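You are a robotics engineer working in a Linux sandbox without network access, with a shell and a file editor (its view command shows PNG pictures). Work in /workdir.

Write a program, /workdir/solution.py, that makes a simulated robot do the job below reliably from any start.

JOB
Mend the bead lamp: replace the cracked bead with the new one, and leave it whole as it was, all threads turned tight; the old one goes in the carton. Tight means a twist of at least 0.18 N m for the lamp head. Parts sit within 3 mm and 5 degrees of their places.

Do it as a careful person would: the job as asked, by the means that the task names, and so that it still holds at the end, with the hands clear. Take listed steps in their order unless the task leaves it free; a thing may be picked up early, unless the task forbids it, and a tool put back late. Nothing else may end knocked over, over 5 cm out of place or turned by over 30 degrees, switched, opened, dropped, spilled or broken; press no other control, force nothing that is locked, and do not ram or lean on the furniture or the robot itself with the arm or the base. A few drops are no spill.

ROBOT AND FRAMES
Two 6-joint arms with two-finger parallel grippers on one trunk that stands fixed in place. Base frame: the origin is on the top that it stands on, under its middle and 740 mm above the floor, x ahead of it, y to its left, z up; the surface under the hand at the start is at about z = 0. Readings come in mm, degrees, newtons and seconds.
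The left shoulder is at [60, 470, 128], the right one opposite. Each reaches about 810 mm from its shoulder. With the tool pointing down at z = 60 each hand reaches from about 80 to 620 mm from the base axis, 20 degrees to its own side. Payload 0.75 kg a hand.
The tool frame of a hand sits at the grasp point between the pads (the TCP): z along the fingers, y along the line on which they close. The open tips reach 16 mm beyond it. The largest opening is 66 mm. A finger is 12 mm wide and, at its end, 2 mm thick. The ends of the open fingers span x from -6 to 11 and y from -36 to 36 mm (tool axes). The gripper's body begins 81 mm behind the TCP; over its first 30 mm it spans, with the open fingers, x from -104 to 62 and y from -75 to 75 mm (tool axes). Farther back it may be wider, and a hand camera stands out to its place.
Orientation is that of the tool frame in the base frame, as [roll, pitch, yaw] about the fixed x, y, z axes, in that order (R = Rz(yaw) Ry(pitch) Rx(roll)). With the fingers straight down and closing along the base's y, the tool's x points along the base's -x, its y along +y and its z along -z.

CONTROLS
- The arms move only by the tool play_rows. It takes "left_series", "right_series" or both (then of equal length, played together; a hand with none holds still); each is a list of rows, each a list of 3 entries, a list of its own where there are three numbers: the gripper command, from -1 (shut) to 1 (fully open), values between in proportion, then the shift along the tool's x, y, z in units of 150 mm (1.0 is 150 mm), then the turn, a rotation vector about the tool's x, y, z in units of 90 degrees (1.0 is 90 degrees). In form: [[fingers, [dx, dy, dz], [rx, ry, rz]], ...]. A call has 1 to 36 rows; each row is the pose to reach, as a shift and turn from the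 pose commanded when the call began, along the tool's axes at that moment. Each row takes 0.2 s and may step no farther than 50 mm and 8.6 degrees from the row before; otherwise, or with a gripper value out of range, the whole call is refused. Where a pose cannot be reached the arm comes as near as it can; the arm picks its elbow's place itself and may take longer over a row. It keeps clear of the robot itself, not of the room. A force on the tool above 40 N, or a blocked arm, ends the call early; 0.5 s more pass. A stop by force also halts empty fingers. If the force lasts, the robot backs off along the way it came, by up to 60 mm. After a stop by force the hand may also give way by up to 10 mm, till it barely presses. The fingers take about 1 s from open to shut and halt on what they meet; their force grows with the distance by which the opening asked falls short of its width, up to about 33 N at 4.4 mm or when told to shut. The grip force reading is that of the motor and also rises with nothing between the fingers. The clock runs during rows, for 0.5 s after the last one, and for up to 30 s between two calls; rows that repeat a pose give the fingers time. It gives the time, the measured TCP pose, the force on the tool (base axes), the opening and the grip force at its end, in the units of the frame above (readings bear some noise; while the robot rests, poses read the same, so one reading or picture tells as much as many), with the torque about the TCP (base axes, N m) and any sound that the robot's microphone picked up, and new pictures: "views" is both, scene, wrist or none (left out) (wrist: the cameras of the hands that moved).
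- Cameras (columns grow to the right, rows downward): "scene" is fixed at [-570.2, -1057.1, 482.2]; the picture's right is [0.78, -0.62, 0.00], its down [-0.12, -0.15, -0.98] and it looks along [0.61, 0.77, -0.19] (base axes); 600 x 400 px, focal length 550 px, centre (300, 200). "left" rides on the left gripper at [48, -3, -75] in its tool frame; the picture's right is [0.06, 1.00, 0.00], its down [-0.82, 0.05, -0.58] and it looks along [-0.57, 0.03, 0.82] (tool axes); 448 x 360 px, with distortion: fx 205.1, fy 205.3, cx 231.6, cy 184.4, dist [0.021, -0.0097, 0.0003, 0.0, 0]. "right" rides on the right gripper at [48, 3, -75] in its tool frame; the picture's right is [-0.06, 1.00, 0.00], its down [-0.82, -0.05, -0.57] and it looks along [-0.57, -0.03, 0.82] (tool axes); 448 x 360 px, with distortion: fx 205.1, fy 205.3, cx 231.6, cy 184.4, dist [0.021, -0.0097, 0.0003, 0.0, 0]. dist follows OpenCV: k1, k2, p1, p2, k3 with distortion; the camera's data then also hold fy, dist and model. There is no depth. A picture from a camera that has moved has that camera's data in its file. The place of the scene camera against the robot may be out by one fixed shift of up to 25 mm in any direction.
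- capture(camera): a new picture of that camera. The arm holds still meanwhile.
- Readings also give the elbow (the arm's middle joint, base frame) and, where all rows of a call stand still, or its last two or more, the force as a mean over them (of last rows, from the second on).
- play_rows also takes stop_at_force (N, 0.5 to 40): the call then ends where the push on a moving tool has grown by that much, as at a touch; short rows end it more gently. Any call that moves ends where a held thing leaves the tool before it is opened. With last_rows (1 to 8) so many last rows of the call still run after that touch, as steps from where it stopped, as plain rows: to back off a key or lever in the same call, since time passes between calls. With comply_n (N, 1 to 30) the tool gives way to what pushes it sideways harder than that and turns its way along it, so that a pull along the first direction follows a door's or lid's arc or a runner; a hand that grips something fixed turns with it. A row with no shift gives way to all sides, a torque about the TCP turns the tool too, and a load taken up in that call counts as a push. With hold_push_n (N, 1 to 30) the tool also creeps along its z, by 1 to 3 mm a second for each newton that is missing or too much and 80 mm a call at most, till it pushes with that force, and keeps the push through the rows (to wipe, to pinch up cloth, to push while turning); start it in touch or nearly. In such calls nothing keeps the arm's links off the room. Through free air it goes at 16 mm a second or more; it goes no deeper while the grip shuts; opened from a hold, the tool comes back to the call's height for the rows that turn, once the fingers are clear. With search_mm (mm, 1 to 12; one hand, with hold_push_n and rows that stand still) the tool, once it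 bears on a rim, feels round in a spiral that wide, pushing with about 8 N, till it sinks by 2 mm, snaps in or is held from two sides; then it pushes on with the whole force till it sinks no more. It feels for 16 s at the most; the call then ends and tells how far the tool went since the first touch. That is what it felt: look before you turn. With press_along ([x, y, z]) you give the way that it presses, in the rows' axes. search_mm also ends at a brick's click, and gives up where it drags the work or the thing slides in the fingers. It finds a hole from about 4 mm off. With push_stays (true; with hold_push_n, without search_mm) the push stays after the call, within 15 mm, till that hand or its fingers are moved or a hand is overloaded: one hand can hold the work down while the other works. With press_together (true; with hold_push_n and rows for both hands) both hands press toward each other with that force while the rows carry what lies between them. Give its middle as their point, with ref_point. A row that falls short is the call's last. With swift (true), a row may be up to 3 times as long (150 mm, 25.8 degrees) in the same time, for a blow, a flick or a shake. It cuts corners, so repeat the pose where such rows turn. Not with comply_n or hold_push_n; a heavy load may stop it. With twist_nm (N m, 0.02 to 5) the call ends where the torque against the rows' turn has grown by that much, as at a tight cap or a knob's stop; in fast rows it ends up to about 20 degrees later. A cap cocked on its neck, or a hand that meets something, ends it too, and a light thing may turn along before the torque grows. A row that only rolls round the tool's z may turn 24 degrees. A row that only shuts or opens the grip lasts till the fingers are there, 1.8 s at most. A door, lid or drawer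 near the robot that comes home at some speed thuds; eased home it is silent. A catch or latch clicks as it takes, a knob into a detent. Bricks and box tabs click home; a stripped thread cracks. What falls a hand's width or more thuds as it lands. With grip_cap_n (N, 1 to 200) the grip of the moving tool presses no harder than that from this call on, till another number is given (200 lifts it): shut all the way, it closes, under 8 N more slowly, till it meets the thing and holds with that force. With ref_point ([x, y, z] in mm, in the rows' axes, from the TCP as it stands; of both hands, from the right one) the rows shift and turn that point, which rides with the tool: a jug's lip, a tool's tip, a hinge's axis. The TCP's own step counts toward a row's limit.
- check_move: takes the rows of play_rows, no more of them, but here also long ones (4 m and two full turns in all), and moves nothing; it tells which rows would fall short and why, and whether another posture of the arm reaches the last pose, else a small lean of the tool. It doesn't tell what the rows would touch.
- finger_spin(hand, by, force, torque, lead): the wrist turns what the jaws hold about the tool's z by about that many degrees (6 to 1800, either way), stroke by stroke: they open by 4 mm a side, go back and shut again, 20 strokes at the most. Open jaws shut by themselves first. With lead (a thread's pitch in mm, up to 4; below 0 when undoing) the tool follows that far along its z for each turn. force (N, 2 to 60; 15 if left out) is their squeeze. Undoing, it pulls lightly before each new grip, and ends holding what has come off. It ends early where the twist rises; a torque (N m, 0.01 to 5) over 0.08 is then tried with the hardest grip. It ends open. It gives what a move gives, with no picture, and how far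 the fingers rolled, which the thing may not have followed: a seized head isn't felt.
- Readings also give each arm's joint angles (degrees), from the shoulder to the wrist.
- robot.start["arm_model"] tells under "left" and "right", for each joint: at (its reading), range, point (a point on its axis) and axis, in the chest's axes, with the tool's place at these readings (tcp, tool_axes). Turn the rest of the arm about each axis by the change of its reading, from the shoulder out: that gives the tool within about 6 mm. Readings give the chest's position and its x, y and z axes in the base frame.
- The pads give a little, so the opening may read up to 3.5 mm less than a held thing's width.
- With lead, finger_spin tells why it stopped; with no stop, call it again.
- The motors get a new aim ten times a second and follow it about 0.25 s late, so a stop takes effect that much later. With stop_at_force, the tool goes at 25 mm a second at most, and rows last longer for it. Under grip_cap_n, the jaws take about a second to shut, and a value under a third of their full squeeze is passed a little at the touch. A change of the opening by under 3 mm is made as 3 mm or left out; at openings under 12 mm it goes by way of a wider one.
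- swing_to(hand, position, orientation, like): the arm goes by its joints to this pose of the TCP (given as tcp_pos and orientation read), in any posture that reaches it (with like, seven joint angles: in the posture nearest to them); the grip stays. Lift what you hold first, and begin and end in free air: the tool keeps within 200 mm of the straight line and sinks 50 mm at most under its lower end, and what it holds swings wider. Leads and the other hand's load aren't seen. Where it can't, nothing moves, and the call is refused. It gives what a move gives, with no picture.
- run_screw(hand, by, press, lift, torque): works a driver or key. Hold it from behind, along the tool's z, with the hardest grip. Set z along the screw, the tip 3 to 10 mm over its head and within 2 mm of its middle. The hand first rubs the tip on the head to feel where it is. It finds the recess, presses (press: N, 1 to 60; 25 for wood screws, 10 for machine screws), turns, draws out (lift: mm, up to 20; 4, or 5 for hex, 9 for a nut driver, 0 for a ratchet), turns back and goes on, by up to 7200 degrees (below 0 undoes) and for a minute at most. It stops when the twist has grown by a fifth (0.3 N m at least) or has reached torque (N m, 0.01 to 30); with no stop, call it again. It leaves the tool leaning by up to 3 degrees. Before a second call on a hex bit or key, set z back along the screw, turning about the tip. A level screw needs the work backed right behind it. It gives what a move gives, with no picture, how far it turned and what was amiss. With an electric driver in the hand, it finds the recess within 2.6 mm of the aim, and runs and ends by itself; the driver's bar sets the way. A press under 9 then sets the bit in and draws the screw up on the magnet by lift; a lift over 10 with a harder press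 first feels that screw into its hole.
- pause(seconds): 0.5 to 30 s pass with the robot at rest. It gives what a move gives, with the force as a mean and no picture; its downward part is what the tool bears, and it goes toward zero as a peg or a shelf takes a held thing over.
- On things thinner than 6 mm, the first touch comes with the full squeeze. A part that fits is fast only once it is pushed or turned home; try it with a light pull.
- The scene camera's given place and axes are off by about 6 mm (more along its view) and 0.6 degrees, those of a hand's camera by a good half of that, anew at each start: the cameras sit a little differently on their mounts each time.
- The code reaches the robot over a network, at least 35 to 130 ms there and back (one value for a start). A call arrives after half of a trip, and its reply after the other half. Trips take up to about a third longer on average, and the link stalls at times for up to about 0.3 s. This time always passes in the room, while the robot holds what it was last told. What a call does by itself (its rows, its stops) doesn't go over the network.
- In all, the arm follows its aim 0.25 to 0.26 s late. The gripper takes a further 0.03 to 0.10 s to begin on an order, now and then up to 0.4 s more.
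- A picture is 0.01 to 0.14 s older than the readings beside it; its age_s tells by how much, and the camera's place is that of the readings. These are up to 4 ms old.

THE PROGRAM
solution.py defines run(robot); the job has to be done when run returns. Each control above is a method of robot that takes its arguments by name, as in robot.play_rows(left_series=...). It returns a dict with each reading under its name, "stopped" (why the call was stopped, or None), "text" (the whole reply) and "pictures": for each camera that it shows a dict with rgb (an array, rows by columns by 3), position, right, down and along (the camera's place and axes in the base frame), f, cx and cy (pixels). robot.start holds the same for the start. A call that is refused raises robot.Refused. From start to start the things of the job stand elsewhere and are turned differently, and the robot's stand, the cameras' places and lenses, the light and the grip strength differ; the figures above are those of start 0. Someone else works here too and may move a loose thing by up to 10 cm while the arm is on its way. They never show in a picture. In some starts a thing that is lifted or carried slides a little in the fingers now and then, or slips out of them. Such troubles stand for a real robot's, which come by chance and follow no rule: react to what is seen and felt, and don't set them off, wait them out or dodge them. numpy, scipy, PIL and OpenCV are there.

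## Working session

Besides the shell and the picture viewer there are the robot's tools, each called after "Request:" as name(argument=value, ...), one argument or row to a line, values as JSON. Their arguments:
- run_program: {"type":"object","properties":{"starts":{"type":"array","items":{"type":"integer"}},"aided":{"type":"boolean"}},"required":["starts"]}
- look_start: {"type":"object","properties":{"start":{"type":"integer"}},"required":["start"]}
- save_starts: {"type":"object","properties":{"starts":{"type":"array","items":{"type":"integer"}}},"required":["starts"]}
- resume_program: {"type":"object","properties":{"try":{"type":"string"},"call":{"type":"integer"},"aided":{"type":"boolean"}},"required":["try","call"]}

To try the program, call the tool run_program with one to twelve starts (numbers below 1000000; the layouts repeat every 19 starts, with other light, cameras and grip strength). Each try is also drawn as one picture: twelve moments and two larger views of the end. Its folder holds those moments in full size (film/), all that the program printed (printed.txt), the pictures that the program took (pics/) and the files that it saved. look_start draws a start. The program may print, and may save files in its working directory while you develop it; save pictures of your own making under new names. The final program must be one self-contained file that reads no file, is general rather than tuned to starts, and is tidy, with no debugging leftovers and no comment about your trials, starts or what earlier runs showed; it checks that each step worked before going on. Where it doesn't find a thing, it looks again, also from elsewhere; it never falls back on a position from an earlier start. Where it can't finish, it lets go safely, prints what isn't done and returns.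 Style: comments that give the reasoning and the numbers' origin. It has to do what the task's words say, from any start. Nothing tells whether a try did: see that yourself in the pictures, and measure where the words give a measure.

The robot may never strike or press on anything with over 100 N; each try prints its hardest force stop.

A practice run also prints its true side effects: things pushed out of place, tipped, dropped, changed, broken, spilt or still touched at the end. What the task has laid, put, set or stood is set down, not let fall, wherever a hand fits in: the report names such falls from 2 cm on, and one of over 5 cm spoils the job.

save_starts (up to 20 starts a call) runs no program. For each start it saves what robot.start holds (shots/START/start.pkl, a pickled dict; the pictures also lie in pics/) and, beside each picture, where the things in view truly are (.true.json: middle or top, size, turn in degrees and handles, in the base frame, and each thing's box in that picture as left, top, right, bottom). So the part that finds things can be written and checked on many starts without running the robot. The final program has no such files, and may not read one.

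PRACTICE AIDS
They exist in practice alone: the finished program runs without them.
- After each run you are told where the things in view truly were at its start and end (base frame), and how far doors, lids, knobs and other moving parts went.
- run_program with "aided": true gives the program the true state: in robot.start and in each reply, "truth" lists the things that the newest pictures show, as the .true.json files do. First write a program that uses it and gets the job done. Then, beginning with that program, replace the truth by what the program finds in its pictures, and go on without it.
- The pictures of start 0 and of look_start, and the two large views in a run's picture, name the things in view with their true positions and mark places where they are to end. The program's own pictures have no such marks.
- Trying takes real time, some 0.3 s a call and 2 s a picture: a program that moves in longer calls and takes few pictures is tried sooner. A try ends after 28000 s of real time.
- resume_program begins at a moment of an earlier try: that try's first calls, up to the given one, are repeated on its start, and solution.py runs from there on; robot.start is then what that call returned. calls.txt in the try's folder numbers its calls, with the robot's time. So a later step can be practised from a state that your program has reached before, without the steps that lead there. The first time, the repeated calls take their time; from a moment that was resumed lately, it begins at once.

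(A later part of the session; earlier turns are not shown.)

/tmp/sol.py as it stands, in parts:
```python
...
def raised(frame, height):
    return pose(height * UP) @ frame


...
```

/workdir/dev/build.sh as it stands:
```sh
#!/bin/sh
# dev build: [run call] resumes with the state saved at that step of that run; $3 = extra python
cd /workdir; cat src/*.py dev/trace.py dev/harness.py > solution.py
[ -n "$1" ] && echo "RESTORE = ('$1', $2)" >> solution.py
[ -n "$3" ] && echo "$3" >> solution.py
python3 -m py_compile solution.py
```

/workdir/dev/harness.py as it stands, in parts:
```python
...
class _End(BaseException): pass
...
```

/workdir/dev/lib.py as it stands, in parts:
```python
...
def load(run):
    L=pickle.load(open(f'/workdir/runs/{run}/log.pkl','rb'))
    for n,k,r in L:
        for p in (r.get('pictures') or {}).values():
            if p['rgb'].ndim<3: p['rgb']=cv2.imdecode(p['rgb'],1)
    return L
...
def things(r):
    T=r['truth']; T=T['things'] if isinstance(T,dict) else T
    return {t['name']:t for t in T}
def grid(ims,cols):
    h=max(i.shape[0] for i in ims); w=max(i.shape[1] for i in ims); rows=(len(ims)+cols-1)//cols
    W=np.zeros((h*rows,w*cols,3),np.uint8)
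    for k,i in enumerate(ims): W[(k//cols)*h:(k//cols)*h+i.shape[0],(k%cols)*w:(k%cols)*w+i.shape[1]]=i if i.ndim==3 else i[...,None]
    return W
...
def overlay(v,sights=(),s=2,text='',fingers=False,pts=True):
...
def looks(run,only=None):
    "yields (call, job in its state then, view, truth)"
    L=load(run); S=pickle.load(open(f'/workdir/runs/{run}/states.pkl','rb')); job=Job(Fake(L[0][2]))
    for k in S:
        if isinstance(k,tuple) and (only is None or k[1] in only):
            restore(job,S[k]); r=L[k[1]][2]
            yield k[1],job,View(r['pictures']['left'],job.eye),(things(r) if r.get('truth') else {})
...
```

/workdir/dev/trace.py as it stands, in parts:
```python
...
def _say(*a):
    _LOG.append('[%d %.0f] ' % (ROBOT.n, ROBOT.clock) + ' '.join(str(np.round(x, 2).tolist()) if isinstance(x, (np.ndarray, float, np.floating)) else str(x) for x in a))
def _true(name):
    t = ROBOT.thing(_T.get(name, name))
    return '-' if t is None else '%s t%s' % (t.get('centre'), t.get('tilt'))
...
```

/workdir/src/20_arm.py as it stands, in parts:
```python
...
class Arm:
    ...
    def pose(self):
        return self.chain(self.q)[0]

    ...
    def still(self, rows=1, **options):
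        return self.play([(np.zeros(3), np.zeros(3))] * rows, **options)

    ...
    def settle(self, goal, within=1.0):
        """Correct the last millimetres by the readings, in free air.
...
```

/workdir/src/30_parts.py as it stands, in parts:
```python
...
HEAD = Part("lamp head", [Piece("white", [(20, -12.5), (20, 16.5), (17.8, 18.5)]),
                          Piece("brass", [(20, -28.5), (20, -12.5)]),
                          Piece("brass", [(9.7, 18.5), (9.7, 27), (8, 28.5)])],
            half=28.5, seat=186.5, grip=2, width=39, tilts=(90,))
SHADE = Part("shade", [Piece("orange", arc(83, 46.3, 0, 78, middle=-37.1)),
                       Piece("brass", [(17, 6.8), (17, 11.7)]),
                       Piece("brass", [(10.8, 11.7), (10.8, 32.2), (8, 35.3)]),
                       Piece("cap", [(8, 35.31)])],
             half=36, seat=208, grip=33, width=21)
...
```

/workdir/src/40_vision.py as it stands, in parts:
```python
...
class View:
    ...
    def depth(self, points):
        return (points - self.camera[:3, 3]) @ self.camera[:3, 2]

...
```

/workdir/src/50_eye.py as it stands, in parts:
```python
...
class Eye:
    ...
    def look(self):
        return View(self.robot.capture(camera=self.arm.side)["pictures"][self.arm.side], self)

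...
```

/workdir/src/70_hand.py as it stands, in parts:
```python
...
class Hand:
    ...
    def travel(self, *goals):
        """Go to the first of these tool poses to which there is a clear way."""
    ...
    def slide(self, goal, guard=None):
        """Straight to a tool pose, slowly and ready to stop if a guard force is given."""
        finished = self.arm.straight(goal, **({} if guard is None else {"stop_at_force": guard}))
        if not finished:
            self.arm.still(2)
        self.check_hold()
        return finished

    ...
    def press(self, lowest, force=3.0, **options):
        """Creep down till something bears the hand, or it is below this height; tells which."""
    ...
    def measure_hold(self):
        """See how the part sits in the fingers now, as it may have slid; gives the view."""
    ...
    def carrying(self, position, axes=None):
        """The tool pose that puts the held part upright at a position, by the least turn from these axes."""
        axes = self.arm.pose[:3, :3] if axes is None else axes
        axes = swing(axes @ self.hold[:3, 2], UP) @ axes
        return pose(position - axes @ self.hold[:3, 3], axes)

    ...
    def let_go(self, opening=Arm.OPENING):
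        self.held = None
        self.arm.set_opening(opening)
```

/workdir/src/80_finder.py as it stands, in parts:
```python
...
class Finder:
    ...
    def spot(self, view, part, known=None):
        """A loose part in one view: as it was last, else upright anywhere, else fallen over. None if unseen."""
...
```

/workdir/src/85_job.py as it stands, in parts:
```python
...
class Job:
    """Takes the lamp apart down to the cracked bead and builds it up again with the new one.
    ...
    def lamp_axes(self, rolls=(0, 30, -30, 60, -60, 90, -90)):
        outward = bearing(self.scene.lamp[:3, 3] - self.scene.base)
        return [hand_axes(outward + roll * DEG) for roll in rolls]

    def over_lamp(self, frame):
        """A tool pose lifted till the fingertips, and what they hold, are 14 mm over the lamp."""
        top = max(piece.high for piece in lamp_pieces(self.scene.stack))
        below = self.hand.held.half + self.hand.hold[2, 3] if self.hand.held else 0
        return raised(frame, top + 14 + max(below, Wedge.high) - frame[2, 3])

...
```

View /workdir/runs/010_start2/film.png

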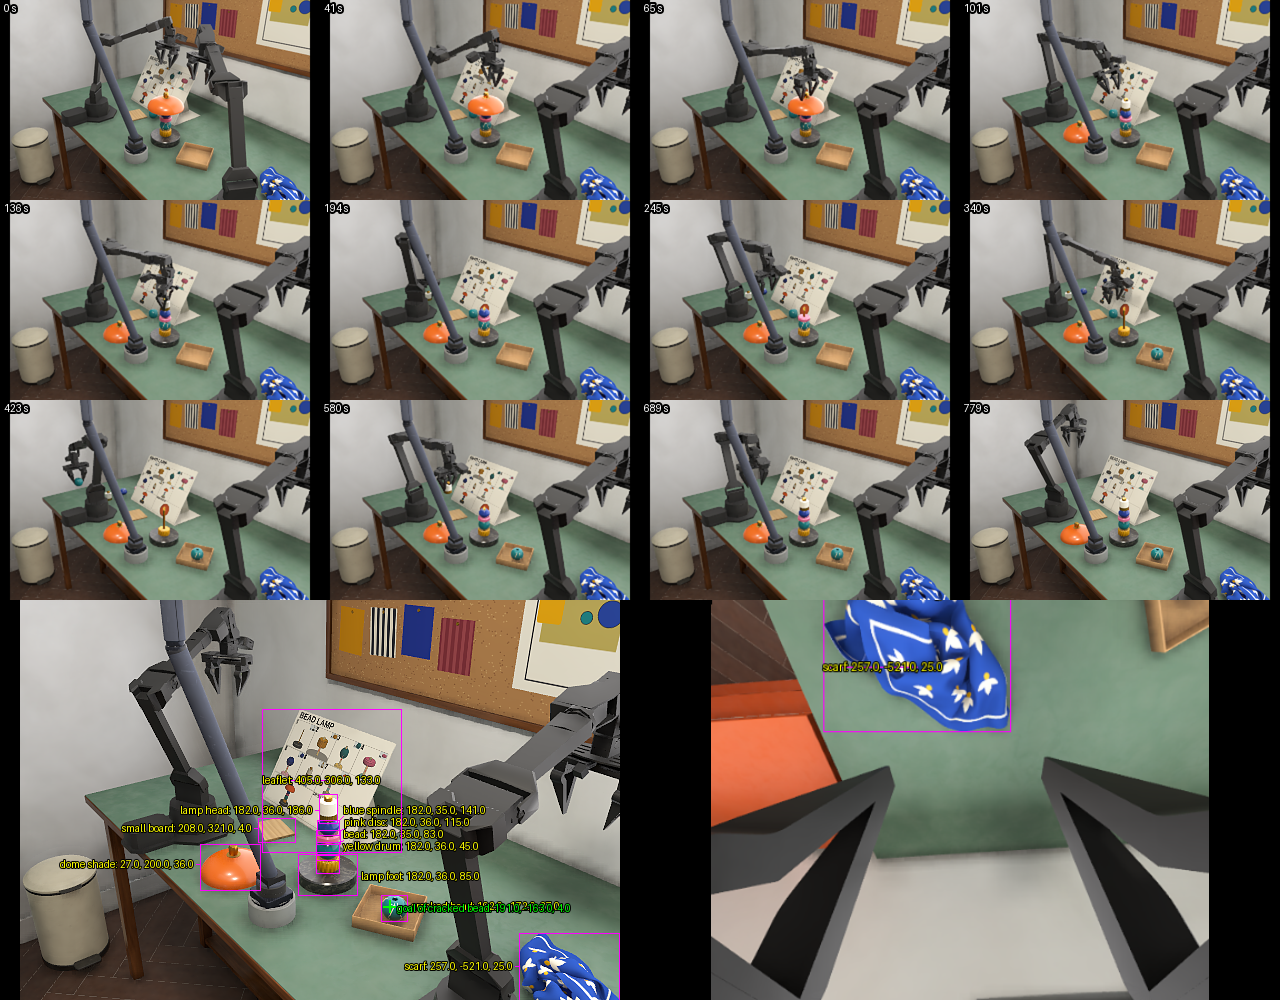

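```bash
cd /workdir && cat dev/truth.py; python3 dev/truth.py 010_start2 400 446 "lamp head" "dome shade" "lamp foot"; python3 - <<'E'
exec(open('/workdir/dev/lib.py').read())
L=load('010_start2')
for n in (403,410,436):
    print(L[n][1].keys(), L[n][2]['text']); print(things(L[n][2]).get('lamp head'), things(L[n][2]).get('dome shade'))
E
```

```text
import pickle,sys,numpy as np
L=pickle.load(open('/workdir/runs/%s/log.pkl'%sys.argv[1],'rb')); a,b=int(sys.argv[2]),int(sys.argv[3]); names=sys.argv[4:]; last={}
for i,(n,k,r) in enumerate(L):
    T=r.get('truth') or []; T=T['things'] if isinstance(T,dict) else T; ch=''
    for t in T:
        if t['name'] in names:
            v=(t.get('centre'),t.get('yaw'),t.get('tilt'))
            if last.get(t['name'])!=v: ch+=' | %s %s y%s t%s'%(t['name'],*v)
            last[t['name']]=v
    if a<=i<=b:
        if 'left_tcp_pos' in r and 'left_series' in k:
            s=k['left_series']; print(i,len(s),s[-1][0],np.round(np.array(s[-1][1])*150,1),np.round(np.array(s[-1][2])*90,1),{x:y for x,y in k.items() if x not in('left_series','press_along')} or '',r['left_tcp_pos'],'F',r['left_wrist_force'],'M',r['left_wrist_torque'][2],'w',r['left_width'],ch)
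        elif ch: print(i,n,ch)
400 2 0.696969696969697 [ 0.6 -2.3  2.6] [-1.4 -3.3 -0.4]  [179.6, 29.2, 172.1] F [-1.3, 5.9, -1.8] M 0.01 w 56.4 
401 2 0.696969696969697 [ -2.8  -1.3 -30.9] [1.5 3.1 0. ]  [180.0, 29.5, 187.8] F [0.7, -1.4, -1.3] M 0.01 w 56.4 
402 1 -1.0 [0. 0. 0.] [0. 0. 0.]  [180.7, 29.5, 188.6] F [-0.1, -2.3, -0.9] M 0.03 w 39.1 
403 32 -1.0 [0. 0. 0.] [  0.   0. 320.] {'hold_push_n': 10.0, 'twist_nm': 0.1} [181.3, 28.0, 187.7] F [0.6, -2.0, 5.2] M -0.15 w 39.1  | lamp head [183.0, 35.0, 186.0] y-52.0 t0
404 1 0.696969696969697 [0. 0. 0.] [0. 0. 0.]  [181.2, 28.1, 187.5] F [1.1, -3.7, 1.5] M -0.03 w 56.1 
405 6 0.696969696969697 [0. 0. 0.] [  -0.    -0.  -119.4]  [181.0, 28.2, 187.5] F [-1.5, 2.4, -0.8] M -0.01 w 56.1 
407 2 0.696969696969697 [ 0.4  2.5 13.2] [-1.  -3.5 -0.7]  [179.7, 28.9, 178.2] F [-1.4, 5.5, -2.0] M -0.01 w 56.1 
408 2 0.696969696969697 [ -2.2   0.  -24.3] [0.9 2.6 1.3]  [179.8, 28.5, 185.9] F [1.0, -0.1, -2.7] M -0.01 w 56.1 
409 1 -1.0 [0. 0. 0.] [0. 0. 0.]  [179.9, 29.3, 186.1] F [0.9, -2.9, -0.1] M -0.01 w 38.8  | lamp foot [182.0, 36.0, 85.0] y-85.0 t0 | lamp head [182.0, 36.0, 186.0] y-52.0 t0
410 36 -1.0 [0. 0. 0.] [ 0.  0. 72.] {'hold_push_n': 10.0, 'twist_nm': 0.28} [179.9, 29.7, 186.0] F [0.6, -1.2, 0.0] M -0.11 w 38.8  | lamp head [182.0, 36.0, 186.0] y-65.0 t0
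411 1 1.0 [0. 0. 0.] [0. 0. 0.]  [179.8, 29.7, 185.8] F [1.1, -3.2, 1.2] M -0.04 w 66.0 
412 4 1.0 [  4.4  -3.7 -45.9] [-0.9 -1.5 -0.2]  [180.0, 29.5, 234.5] F [-1.7, 6.4, -3.2] M 0.03 w 66.0 
413 3 1.0 [  0.4  -0.7 -25.8] [-0.   0.  -0.1]  [180.2, 29.4, 261.2] F [-2.2, 5.7, -3.4] M 0.01 w 66.0 
414 30 1.0 [-134.8  188.2  -14.4] [  1.9   0.6 166.1]  [39.0, 210.1, 263.7] F [-0.3, -4.0, 2.4] M -0.02 w 66.0 
415 5 1.0 [ 0.6 -1.1 77.4] [0.5 2.5 0.5]  [38.5, 208.3, 193.4] F [-0.3, -1.3, 2.1] M 0.0 w 66.0 
417 6 1.0 [-14.    4.1  92.7] [-0.3 -0.4 -0.1]  [41.7, 192.9, 100.9] F [0.1, -0.3, 2.8] M 0.06 w 66.0 
419 3 1.0 [-0.6 -2.3 31.1] [ 0.5 -0.2 -0.1] {'stop_at_force': 14.0} [41.9, 189.9, 69.0] F [-0.1, -1.2, 1.8] M -0.05 w 66.0 
421 1 1.0 [ -4.5  -3.2 -13.8] [ 0.1 -1.9  0.2]  [37.8, 190.7, 71.9] F [-0.5, -0.2, -2.3] M -0.03 w 66.0 
422 1 1.0 [ 6.9  4.5 13.5] [-0.3  2.4  0.5]  [41.6, 192.1, 68.7] F [-1.4, -0.4, 2.5] M 0.02 w 66.0 
423 1 -1.0 [0. 0. 0.] [0. 0. 0.]  [41.8, 192.5, 66.4] F [-1.0, -3.1, 5.6] M -0.01 w 21.1  | dome shade [46.0, 202.0, 36.0] y-100.0 t0
424 4 -1.0 [ -4.8   1.1 -52.6] [-0.1 -2.2 -0.2]  [43.6, 191.8, 109.9] F [-0.2, 0.3, -4.1] M -0.03 w 21.1  | dome shade [47.0, 201.0, 80.0] y-100.0 t1
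426 10 -1.0 [  11.4  -37.1 -220.1] [ 0.4 -0.3 39.9]  [4.2, 211.9, 326.9] F [0.3, 0.2, -5.1] M 0.0 w 21.1  | dome shade [8.0, 219.0, 296.0] y-141.0 t1
427 capture  | dome shade [8.0, 219.0, 297.0] y-141.0 t1
428 3 -1.0 [ 24.5 -14.5   3. ] [0.4 0.7 0. ]  [9.0, 239.0, 330.0] F [-1.1, -3.9, 2.1] M -0.01 w 21.1  | dome shade [13.0, 246.0, 299.0] y-141.0 t1
429 13 -1.0 [79.6 80.3 35.3] [ -0.6   1.6 -60.5]  [123.4, 241.6, 295.4] F [0.0, -3.7, 1.2] M 0.0 w 21.1  | dome shade [124.0, 249.0, 266.0] y-81.0 t0
430 9 -1.0 [-224.2   -6.4   12.7] [0.1 1.  0.3]  [183.4, 26.4, 288.9] F [-2.3, 8.4, -5.9] M -0.03 w 21.1  | dome shade [185.0, 34.0, 259.0] y-81.0 t1
432 3 -1.0 [ 7.8 -3.6 13.2] [-0.3 -1.9  0. ]  [179.0, 27.2, 261.8] F [2.6, -8.0, 2.4] M -0.03 w 21.1  | dome shade [181.0, 35.0, 232.0] y-81.0 t1
433 1 -1.0 [1.4 4.2 3.1] [-0.1 -0.9  0.2]  [180.2, 29.4, 257.6] F [1.6, -7.8, 1.8] M 0.0 w 21.1  | dome shade [182.0, 37.0, 227.0] y-81.0 t0
434 2 -1.0 [-0.1 -1.  13.8] [0.3 0.3 0.1] {'stop_at_force': 14.0} [180.7, 30.1, 246.8] F [1.4, -7.6, 3.4] M -0.01 w 21.1  | dome shade [182.0, 38.0, 217.0] y-81.0 t0
435 5 -1.0 [0. 0. 0.] [0. 0. 0.] {'hold_push_n': 3.0} [180.4, 30.0, 245.7] F [1.1, -10.3, 6.5] M 0.03 w 21.1  | dome shade [182.0, 37.0, 215.0] y-81.0 t2
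436 5 -1.0 [0. 0. 0.] [0. 0. 0.] {'hold_push_n': 3.0} [180.3, 30.3, 245.5] F [1.0, -8.1, 9.4] M 0.02 w 21.1  | dome shade [182.0, 37.0, 215.0] y-81.0 t3
437 4 -1.0 [ -6.1   0.2 -38.4] [-0.   1.4 -0.1] {'stop_at_force': 14.0} [181.2, 30.5, 287.3] F [-2.2, 6.9, -6.0] M -0.03 w 21.1  | dome shade [183.0, 37.0, 257.0] y-81.0 t2
438 1 -1.0 [-0.   0.  -6.6] [ 0. -0. -0.] {'stop_at_force': 14.0} [181.6, 29.9, 293.9] F [-2.1, 6.3, -7.2] M 0.01 w 21.1  | dome shade [183.0, 37.0, 264.0] y-81.0 t2
439 10 -1.0 [156.7 198.  -42.6] [ -1.6  -1.4 -30.2]  [330.6, 232.9, 326.7] F [3.6, -4.2, 3.1] M -0.01 w 21.1  | dome shade [330.0, 236.0, 297.0] y-51.0 t3
440 capture  | dome shade [330.0, 237.0, 297.0] y-51.0 t3
441 10 -1.0 [ -34.5 -254.    38.7] [ 0.8  1.8 29.7]  [179.6, 29.9, 293.1] F [-1.4, 6.4, -5.8] M 0.0 w 21.1  | dome shade [182.0, 37.0, 263.0] y-81.0 t1
443 3 -1.0 [ 3.5  1.5 17.7] [ 0.4 -0.1  0.7]  [181.0, 26.2, 262.9] F [1.7, -8.8, 2.7] M 0.05 w 21.1  | dome shade [183.0, 34.0, 233.0] y-81.0 t0
444 1 -1.0 [3.  0.  4.3] [-0.  -0.2 -0.6]  [180.2, 29.2, 258.4] F [2.4, -8.1, 2.5] M -0.01 w 21.1  | dome shade [182.0, 37.0, 228.0] y-81.0 t0
445 2 -1.0 [-0.3  0.1 14.8] [-0.6 -0.2  0.1] {'stop_at_force': 14.0} [181.0, 29.3, 246.3] F [2.1, -9.1, 3.7] M -0.02 w 21.1  | dome shade [183.0, 37.0, 216.0] y-81.0 t0
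446 5 -1.0 [0. 0. 0.] [0. 0. 0.] {'hold_push_n': 3.0} [180.8, 29.5, 246.3] F [1.9, -9.3, 4.8] M 0.04 w 21.1  | dome shade [183.0, 37.0, 216.0] y-81.0 t1
dict_keys(['left_series', 'hold_push_n', 'twist_nm']) clock: 666.8
left_tcp_pos: [181.3, 28.0, 187.7]
left_orientation: [-178.1, 3.3, 146.2]
left_wrist_force: [0.6, -2.0, 5.2]
left_wrist_torque: [0.3, -0.27, -0.15]
left_width: 39.1
left_grasp_force: 27.2
left_joint angles: [75.0, 17.1, 0.0, 74.8, -0.8, 84.4, 41.1]
left_elbow: [98.0, 330.1, 397.1]
right_tcp_pos: [295.6, -471.6, 331.9]
right_orientation: [179.5, 0.6, 179.8]
right_wrist_force: [0.1, 0.1, 0.2]
right_wrist_torque: [0.0, -0.01, 0.0]
right_width: 66.0
right_grasp_force: 0.0
right_joint angles: [-0.8, -20.4, 0.0, 90.6, 0.5, 109.2, -0.6]
right_elbow: [10.8, -468.8, 430.1]
left joints allow a turn about the tool's z of: [210.0, -130.0]
chest position: [-0.1, -0.0, 127.9]
chest axes: [[1.0, 0.0, 0.0], [0.0, 1.0, 0.0], [0.0, 0.0, 1.0]]
stopped in row 14 (left hand): the torque grew by the amount asked; the commanded pose is now the measured one
{'name': 'lamp head', 'centre': [183.0, 35.0, 186.0], 'size': [40.0, 40.0, 57.0], 'yaw': -52.0, 'tilt': 0, 'foot_top_z': [158.0, 215.0]} {'name': 'dome shade', 'centre': [45.0, 202.0, 36.0], 'size': [164.0, 164.0, 72.0], 'yaw': -100.0, 'tilt': 0, 'foot_top_z': [0.0, 72.0]}
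dict_keys(['left_series', 'hold_push_n', 'twist_nm']) clock: 678.1
left_tcp_pos: [179.9, 29.7, 186.0]
left_orientation: [-177.4, -2.6, -107.6]
left_wrist_force: [0.6, -1.2, 0.0]
left_wrist_torque: [-0.07, 0.28, -0.11]
left_width: 38.8
left_grasp_force: 26.6
left_joint angles: [75.1, 16.8, 0.0, 75.6, -0.8, 83.9, 147.6]
left_elbow: [96.9, 331.0, 398.0]
right_tcp_pos: [295.6, -471.6, 331.9]
right_orientation: [179.5, 0.6, 179.8]
right_wrist_force: [-0.8, 0.0, 0.6]
right_wrist_torque: [-0.01, 0.02, 0.0]
right_width: 66.0
right_grasp_force: 0.0
right_joint angles: [-0.8, -20.4, 0.0, 90.6, 0.5, 109.2, -0.6]
right_elbow: [10.8, -468.8, 430.1]
left joints allow a turn about the tool's z of: [320.0, -20.0]
chest position: [-0.1, -0.0, 127.9]
chest axes: [[1.0, 0.0, 0.0], [0.0, 1.0, 0.0], [0.0, 0.0, 1.0]]
stopped in row 8 (left hand): the torque grew by the amount asked; the commanded pose is now the measured one
{'name': 'lamp head', 'centre': [182.0, 36.0, 186.0], 'size': [40.0, 40.0, 57.0], 'yaw': -65.0, 'tilt': 0, 'foot_top_z': [158.0, 215.0]} {'name': 'dome shade', 'centre': [45.0, 202.0, 36.0], 'size': [164.0, 164.0, 72.0], 'yaw': -100.0, 'tilt': 0, 'foot_top_z': [0.0, 72.0]}
dict_keys(['left_series', 'hold_push_n', 'press_along']) clock: 715.7
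left_tcp_pos: [180.3, 30.3, 245.5]
left_orientation: [179.3, 2.2, 106.4]
left_wrist_force: [1.0, -8.1, 9.4]
left_mean force: [1.45, -7.13, 4.21]
left_wrist_torque: [0.03, 0.06, 0.02]
left_width: 21.1
left_grasp_force: 26.4
left_joint angles: [75.0, 18.8, 0.0, 61.2, -0.7, 97.9, 1.3]
left_elbow: [100.0, 322.0, 393.0]
right_tcp_pos: [295.6, -471.6, 331.9]
right_orientation: [179.5, 0.6, 179.8]
right_wrist_force: [0.0, 0.5, -0.4]
right_mean force: [0.25, 0.0, -0.24]
right_wrist_torque: [0.01, 0.01, 0.01]
right_width: 66.0
right_grasp_force: 0.0
right_joint angles: [-0.8, -20.4, 0.0, 90.6, 0.5, 109.2, -0.6]
right_elbow: [10.8, -468.8, 430.1]
left joints allow a turn about the tool's z of: [170.0, -170.0]
chest position: [-0.1, -0.0, 127.9]
chest axes: [[1.0, 0.0, 0.0], [0.0, 1.0, 0.0], [0.0, 0.0, 1.0]]
None {'name': 'dome shade', 'centre': [182.0, 37.0, 215.0], 'size': [164.0, 164.0, 72.0], 'yaw': -81.0, 'tilt': 3, 'foot_top_z': [175.0, 256.0]}
```

```bash
cd /workdir && python3 dev/truth.py 010_start2 452 467 "lamp head" "dome shade" "lamp foot" | grep "hold_push\|stop_at"; python3 dev/truth.py 009_start2 20 45 "lamp head" "dome shade" "lamp foot"; ls viz | head -50
```

```text
455 2 -1.0 [-0.4 -0.2 15.2] [-0.   0.1  0.1] {'stop_at_force': 14.0} [180.9, 29.0, 246.1] F [1.8, -8.1, 0.7] M -0.02 w 21.1  | dome shade [182.0, 37.0, 216.0] y-81.0 t0
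456 5 -1.0 [0. 0. 0.] [0. 0. 0.] {'hold_push_n': 3.0} [180.6, 29.0, 245.6] F [0.2, -7.6, 2.1] M 0.04 w 21.1  | dome shade [182.0, 37.0, 216.0] y-81.0 t1
457 4 -1.0 [ -4.4   0.2 -38.2] [ 0.   1.4 -0.2] {'stop_at_force': 14.0} [181.0, 29.2, 290.5] F [-1.7, 7.9, -6.9] M 0.02 w 21.1  | dome shade [183.0, 37.0, 261.0] y-81.0 t1
458 1 -1.0 [ 0.1  0.  -3.3] [ 0.  0. -0.] {'stop_at_force': 14.0} [181.2, 29.2, 294.7] F [-2.0, 8.2, -6.1] M 0.01 w 21.1  | dome shade [183.0, 36.0, 265.0] y-81.0 t1
465 2 -1.0 [-0.5 -1.6 15.6] [ 0.4 -0.1  0.7] {'stop_at_force': 14.0} [179.3, 28.9, 246.3] F [2.8, -7.9, 4.8] M 0.03 w 21.1  | dome shade [181.0, 37.0, 216.0] y-81.0 t1
466 5 -1.0 [0. 0. 0.] [0. 0. 0.] {'hold_push_n': 3.0} [179.3, 29.1, 246.2] F [2.8, -8.4, 5.7] M -0.01 w 21.1 
467 4 -1.0 [ -4.5   0.2 -37.7] [ 0.   1.4 -0.2] {'stop_at_force': 14.0} [178.6, 28.7, 292.2] F [-1.8, 7.7, -7.5] M 0.0 w 21.1  | dome shade [180.0, 36.0, 262.0] y-81.0 t1
21 23 1.0 [-28.2   2.5  10.4] [  -1.2   -1.4 -120.3]  [183.2, 17.9, 269.4] F [1.9, -8.0, 4.4] M -0.04 w 66.0 
23 1 1.0 [-1.6  4.7 -9. ] [ 0.  -1.6 -0.1]  [186.1, 18.1, 274.1] F [0.8, -2.3, -0.7] M 0.01 w 66.0 
24 1 1.0 [ 2.7 -4.6  4.6] [-0.3  1.  -0. ]  [183.5, 18.3, 273.9] F [2.2, -7.7, 4.0] M 0.0 w 66.0 
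25 3 1.0 [ 1.2  3.7 38.1] [-0.1  0.2  0.2] {'stop_at_force': 14.0} [184.7, 18.4, 236.2] F [1.2, -7.8, 3.7] M 0.03 w 66.0 
27 1 1.0 [ 0.1 -1.8 -0.1] [ 0.5 -0.3 -0.5]  [183.7, 18.2, 235.8] F [2.2, -8.4, 2.3] M -0.01 w 66.0 
28 1 -1.0 [0. 0. 0.] [0. 0. 0.]  [183.8, 18.5, 236.2] F [1.1, -4.0, -0.2] M 0.05 w 33.0  | dome shade [185.0, 26.0, 208.0] y-84.0 t0
29 2 -1.0 [0. 0. 0.] [0. 0. 0.]  [183.6, 18.7, 236.4] F [0.3, -3.6, 0.3] M 0.02 w 33.0 
30 1 1.0 [0. 0. 0.] [0. 0. 0.]  [183.6, 18.8, 236.6] F [-0.1, -3.6, 0.6] M 0.03 w 66.0 
31 1 1.0 [0. 0. 0.] [0. 0. 0.]  [183.6, 18.8, 236.8] F [0.4, -3.9, 1.3] M -0.02 w 66.0 
32 3 1.0 [ -4.5   0.  -29.6] [-0.   1.1 -0.1] {'stop_at_force': 14.0} [183.2, 20.6, 278.8] F [-1.6, 8.0, -4.7] M 0.03 w 66.0 
33 1 1.0 [-2.1 -2.3  4.9] [-0.6  0.9  1.1]  [181.8, 18.6, 274.5] F [-1.8, 8.4, -4.2] M 0.02 w 66.0 
35 1 1.0 [-1.3  4.4  0.8] [ 0.5  0.3 -1.1]  [185.4, 18.3, 273.6] F [-1.5, 7.2, -4.2] M 0.03 w 66.0 
36 1 1.0 [ 3.5 -4.9 -7.9] [ 0.1 -1.4  1.2]  [183.7, 17.2, 273.6] F [1.1, -2.1, 1.1] M 0.02 w 66.0 
37 3 1.0 [ 1.3  1.5 37.8] [-0.5 -0.2 -0.7] {'stop_at_force': 14.0} [183.3, 16.2, 232.2] F [1.8, -8.4, 4.6] M -0.03 w 66.0 
39 1 1.0 [ 0.   3.8 -9. ] [ 0.4 -0.6 -0.1]  [186.5, 17.4, 236.2] F [-0.8, 1.9, -2.8] M 0.01 w 66.0 
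40 1 1.0 [ 3.2 -4.8  4.1] [-0.4  0.9  0.2]  [183.0, 18.0, 235.2] F [1.5, -3.8, 1.0] M 0.0 w 66.0 
41 1 1.0 [-5.1  3.4 -6.3] [ 0.4 -1.7  0.2]  [184.0, 16.7, 236.4] F [0.4, -0.2, -1.7] M 0.06 w 66.0 
42 1 -1.0 [0. 0. 0.] [0. 0. 0.]  [185.0, 15.7, 238.2] F [-1.4, 2.0, 0.0] M -0.01 w 21.1  | dome shade [186.0, 26.0, 208.0] y-83.0 t0
43 2 -1.0 [0. 0. 0.] [0. 0. 0.]  [185.1, 15.7, 238.6] F [-0.9, 1.8, -0.8] M -0.01 w 21.1  | dome shade [186.0, 27.0, 208.0] y-83.0 t0
44 4 -1.0 [ -3.5   0.3 -43.6] [ 0.   1.9 -0.2] {'stop_at_force': 14.0} [184.1, 18.2, 296.4] F [-1.6, 8.2, -7.5] M 0.02 w 21.1  | dome shade [185.0, 29.0, 266.0] y-84.0 t0
m.png
m2.png
scenes0.png
scenes12.png
scenes18.png
scenes6.png
z.png
```

```bash
cd /workdir && cat > /tmp/x1.py <<'E'
LIMIT=5000
def _crown(self):
    hand, scene = self.hand, self.scene
    seat = scene.seat(SHADE)[:3, 3]
    above = hand.travel(*[self.over_lamp(hand.carrying(seat, axes)) for axes in self.lamp_axes()])
    hand.measure_hold()
    goal = hand.carrying(seat, above[:3, :3])
    def t(tag): _say('EXP', tag, self.arm.pose[:3,3]-goal[:3,3], 'F', self.arm.force, _true('shade'), _true('lamp head'), ROBOT.log[-1][2]['text'].split('\n')[-1])
    def go(off):
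        g = pose([*off, 0]) @ goal
        hand.slide(raised(g, 25)); self.arm.settle(raised(g, 16), 0.8); hand.press(goal[2, 3] - 8); t('pressed %s' % (off,))
    go((0, 0))
    for f in (6, 10, 15):
        if self.arm.pose[2,3] > goal[2,3] + 2: hand.press(goal[2,3]-8, f); t('force %d' % f)
    go((0, -1.5)); go((1.5, -1.5)); go((-1.5, -1.5))
    go((0, 0)); self.arm.still(5, hold_push_n=5, search_mm=3); t('search')
    go((3, 0)); self.arm.still(5, hold_push_n=5, search_mm=4); t('search')
    go((0, 1)); hand.let_go(); t('let go'); self.arm.still(3); t('let go')
    hand.slide(self.over_lamp(self.arm.pose)); self.eye.look(); t('after')
    raise _End()
Job.crown = _crown
E
dev/build.sh 009_start2 373 "$(cat /tmp/x1.py)"
```

```text
(no output)
```

Request:
resume_program(
  try="runs/009_start2",
  call=373,
  aided=true,
)

```text
start 2: the program ran to its end; ended at 778 s after 108 calls; force stops 0; side effects: none; picture: runs/011_start2/film.png
truly, at the start (base frame, mm): lamp foot middle [185.0, 27.0, 85.0], turned -88.0 degrees; yellow drum middle [185.0, 27.0, 45.0], turned -88.0 degrees; bead middle [277.0, 238.0, 26.0], turned -126.0 degrees; pink disc middle [185.0, 27.0, 115.0], turned -88.0 degrees; blue spindle middle [185.0, 27.0, 141.0], turned -88.0 degrees; dome shade middle [185.0, 27.0, 208.0], turned -88.0 degrees; cracked bead middle [185.0, 27.0, 83.0], turned -88.0 degrees; scrap tray top [191.0, -163.0, 4.0], turned -60.0 degrees; leaflet middle [405.0, 306.0, 133.0], turned -92.0 degrees; carton middle [191.0, -163.0, 14.0], turned -60.0 degrees; small board middle [208.0, 321.0, 4.0], turned -101.0 degrees
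truly, at the end (base frame, mm): lamp foot middle [183.0, 35.0, 85.0], turned -85.0 degrees; yellow drum middle [183.0, 35.0, 45.0], turned -85.0 degrees; bead middle [183.0, 34.0, 83.0], turned 136.0 degrees; pink disc middle [183.0, 35.0, 115.0], turned -85.0 degrees; blue spindle middle [183.0, 34.0, 141.0], turned -84.0 degrees; dome shade middle [183.0, 35.0, 208.0], turned -82.0 degrees; cracked bead middle [192.0, -172.0, 27.0], turned -90.0 degrees; scrap tray top [191.0, -163.0, 4.0], turned -60.0 degrees; carton middle [191.0, -163.0, 14.0], turned -60.0 degrees; scarf middle [257.0, -521.0, 25.0], its own corners [[241.0, -539.0, 6.0], [222.0, -639.0, 36.0], [202.0, -584.0, 53.0], [360.0, -404.0, 1.0]], 25% lying open; small board middle [208.0, 321.0, 4.0], turned -101.0 degrees; leaflet middle [405.0, 306.0, 133.0], turned -92.0 degrees
ended at 481
real 416 s, cpu 2 s, clock 777, calls 481, pictures 100
```

```bash
cd /workdir; grep "EXP\|STOP\|SOUND" runs/011_start2/trace.txt | cut -c1-330
```

```text
[403 667]      STOP: stopped in row 13 (left hand): the torque grew by the amount asked; the commanded pose is now the measured one
[410 679]      STOP: stopped in row 10 (left hand): the torque grew by the amount asked; the commanded pose is now the measured one
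[431 710] EXP pressed (0, 0) [0.69, -0.13, 5.58] F [0.8, -5.9, 1.5] [184.0, 36.0, 216.0] t1 [183.0, 34.0, 186.0] t0 chest axes: [[1.0, 0.0, 0.0], [0.0, 1.0, 0.0], [0.0, 0.0, 1.0]]
[433 713] EXP force 6 [-0.04, -0.21, 4.56] F [0.4, -8.5, 7.2] [183.0, 35.0, 215.0] t2 [183.0, 34.0, 186.0] t0 chest axes: [[1.0, 0.0, 0.0], [0.0, 1.0, 0.0], [0.0, 0.0, 1.0]]
[435 716] EXP force 10 [-0.06, -0.22, -2.49] F [0.5, -9.2, 13.1] [183.0, 35.0, 208.0] t3 [183.0, 34.0, 186.0] t0 chest axes: [[1.0, 0.0, 0.0001], [0.0, 1.0, 0.0], [-0.0001, 0.0, 1.0]]
[442 726] EXP pressed (0, -1.5) [0.21, -0.89, -2.85] F [1.6, -7.8, 4.2] [183.0, 35.0, 208.0] t1 [183.0, 34.0, 186.0] t0 chest axes: [[1.0, 0.0, 0.0], [0.0, 1.0, 0.0], [0.0, 0.0, 1.0]]
[449 734] EXP pressed (1.5, -1.5) [0.17, -2.43, -3.09] F [1.4, -7.1, 4.2] [183.0, 34.0, 208.0] t1 [183.0, 34.0, 186.0] t0 chest axes: [[1.0, 0.0, 0.0], [0.0, 1.0, 0.0], [0.0, 0.0, 1.0]]
[455 742] EXP pressed (-1.5, -1.5) [-0.85, -1.11, 4.83] F [3.2, -9.4, 4.6] [182.0, 35.0, 216.0] t1 [183.0, 34.0, 186.0] t0 chest axes: [[1.0, 0.0, 0.0], [0.0, 1.0, 0.0], [0.0, 0.0, 1.0]]
[461 750] EXP pressed (0, 0) [-0.53, -0.49, 4.83] F [1.8, -9.7, 5.4] [183.0, 35.0, 216.0] t1 [183.0, 35.0, 186.0] t0 chest axes: [[1.0, 0.0, 0.0], [0.0, 1.0, 0.0], [0.0, 0.0, 1.0]]
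[462 753]      STOP: stopped in row 5 (left hand): it sank and bears again, or is held from two sides; the commanded pose is now the measured one
[462 753] EXP search [-0.24, -0.33, -2.43] F [-0.1, 1.2, -3.1] [183.0, 35.0, 208.0] t3 [183.0, 35.0, 186.0] t0 stopped in row 5 (left hand): it sank and bears again, or is held from two sides; the commanded pose is now the measured one
[468 760] EXP pressed (3, 0) [1.45, 0.01, 5.65] F [1.1, -8.7, 4.5] [184.0, 36.0, 216.0] t2 [183.0, 35.0, 186.0] t0 chest axes: [[1.0, 0.0, 0.0], [0.0, 1.0, 0.0], [0.0, 0.0, 1.0]]
[469 764]      STOP: stopped in row 5 (left hand): it sank and bears again, or is held from two sides; the commanded pose is now the measured one
[469 764] EXP search [0.34, -0.54, -2.78] F [0.3, 1.6, -1.6] [183.0, 35.0, 208.0] t2 [183.0, 35.0, 186.0] t0 stopped in row 5 (left hand): it sank and bears again, or is held from two sides; the commanded pose is now the measured one
[477 774] EXP pressed (0, 1) [-0.01, -1.06, -3.04] F [0.8, 0.0, -4.5] [183.0, 35.0, 208.0] t0 [183.0, 35.0, 186.0] t0 chest axes: [[1.0, 0.0, 0.0], [0.0, 1.0, 0.0], [0.0, 0.0, 1.0]]
[478 775] EXP let go [-0.3, 0.6, -3.05] F [0.1, 0.8, -0.2] [183.0, 35.0, 208.0] t0 [183.0, 35.0, 186.0] t0 chest axes: [[1.0, 0.0, 0.0], [0.0, 1.0, 0.0], [0.0, 0.0, 1.0]]
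[479 777] EXP let go [-0.3, 0.54, -2.98] F [-0.4, 1.9, -0.3] [183.0, 35.0, 208.0] t0 [183.0, 35.0, 186.0] t0 chest axes: [[1.0, 0.0, 0.0], [0.0, 1.0, 0.0], [0.0, 0.0, 1.0]]
[481 777] EXP after [-0.61, 1.22, 2.99] F [-1.3, 4.5, -2.4] [183.0, 35.0, 208.0] t0 [183.0, 35.0, 186.0] t0 taken
```

```bash
cd /workdir && grep "== step" runs/009_start2/trace.txt runs/009_start6/trace.txt | cut -c1-150; cat /tmp/f1.py
```

```text
exec(open('/workdir/dev/lib.py').read())
import time
for run in RUNS('009'):
    res={}
    for n,job,v,T in looks(run):
        if job.hand.held or len(job.eye.records)<8 or n%3: continue
        for part in (NEW_BEAD,OLD_BEAD,DISC,SPINDLE,HEAD,SHADE):
            t=T.get(TN[part.name])
            if part in job.scene.stack: continue
            keep=job.scene.loose.pop(part,None); t0=time.time(); S=job.finder.spot(v,part); dt=time.time()-t0
            if keep is not None: job.scene.loose[part]=keep
            c=None if t is None else np.array(t['centre'],float)
            vis=c is not None and v.shows(c+np.array([[0,0,0],[15,0,0],[-15,0,0],[0,15,0],[0,-15,0]])).all()
            if S is None and not vis: continue
            if S is None: k='miss'; print('  miss',run,n,part.name,int(v.depth(c)),v.pixels(c).astype(int))
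            elif c is None or norm(S.pose[:3,3]-c)>30: k='false'; print('  FALSE',run,n,part.name,S.pose[:3,3],round(S.match,2),S.count,c)
            else:
                tilt=np.degrees(np.arccos(abs(S.pose[2,2]))); k='ok' if abs(tilt-min(t['tilt'],180-t['tilt']))<20 else 'tilt'
                if k=='tilt': print('  tilt',run,n,part.name,int(v.depth(c)),int(tilt),t['tilt'],round(S.match,2))
            res.setdefault(part.name,[]).append((k,dt))
    for p,r in res.items(): print(run,p,{k:sum(x==k for x,_ in r) for k in ('ok','tilt','miss','false')},'max %.1fs'%max(d for _,d in r))
```

```bash
cd /workdir && ls runs/009_start2 runs/011_start2; grep -c . runs/009_start2/trace.txt; grep "step" runs/009_start2/trace.txt | head -30 | cut -c1-150
cat > /tmp/f2.py <<'E'
exec(open('/workdir/dev/lib.py').read())
ims=[]
for run,n in (('009_start0',162),('009_start0',321),('009_start6',222)):
    for n,job,v,T in looks(run,[n]):
        job.scene.loose.pop(HEAD,None); S=job.finder.spot(v,HEAD); print(S.pose[:3,3],S.pose[:3,2],S.match,S.count,v.depth(S.pose[:3,3]))
        ims.append(overlay(v,[S],1.5))
cv2.imwrite('/workdir/viz/m.png',grid(ims,3))
E
python3 /tmp/f2.py
```

```text
runs/009_start2:
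calls.txt
film
film.png
log.pkl
pics
printed.txt
solution.py
states.pkl
trace.txt

runs/011_start2:
calls.txt
film
film.png
log.pkl
pics
printed.txt
solution.py
states.pkl
trace.txt
453
[378.51 389.06  33.19] [ 0.08 -0.99  0.08] 1.0 16 124.68009031799092
[385.91 615.37  37.03] [ 0.99  0.07 -0.08] 0.6382978723404256 47 75.1959790372201
[336.05 164.33  35.72] [-0.16 -0.99 -0.05] 0.7058823529411765 51 144.9131789371198
```

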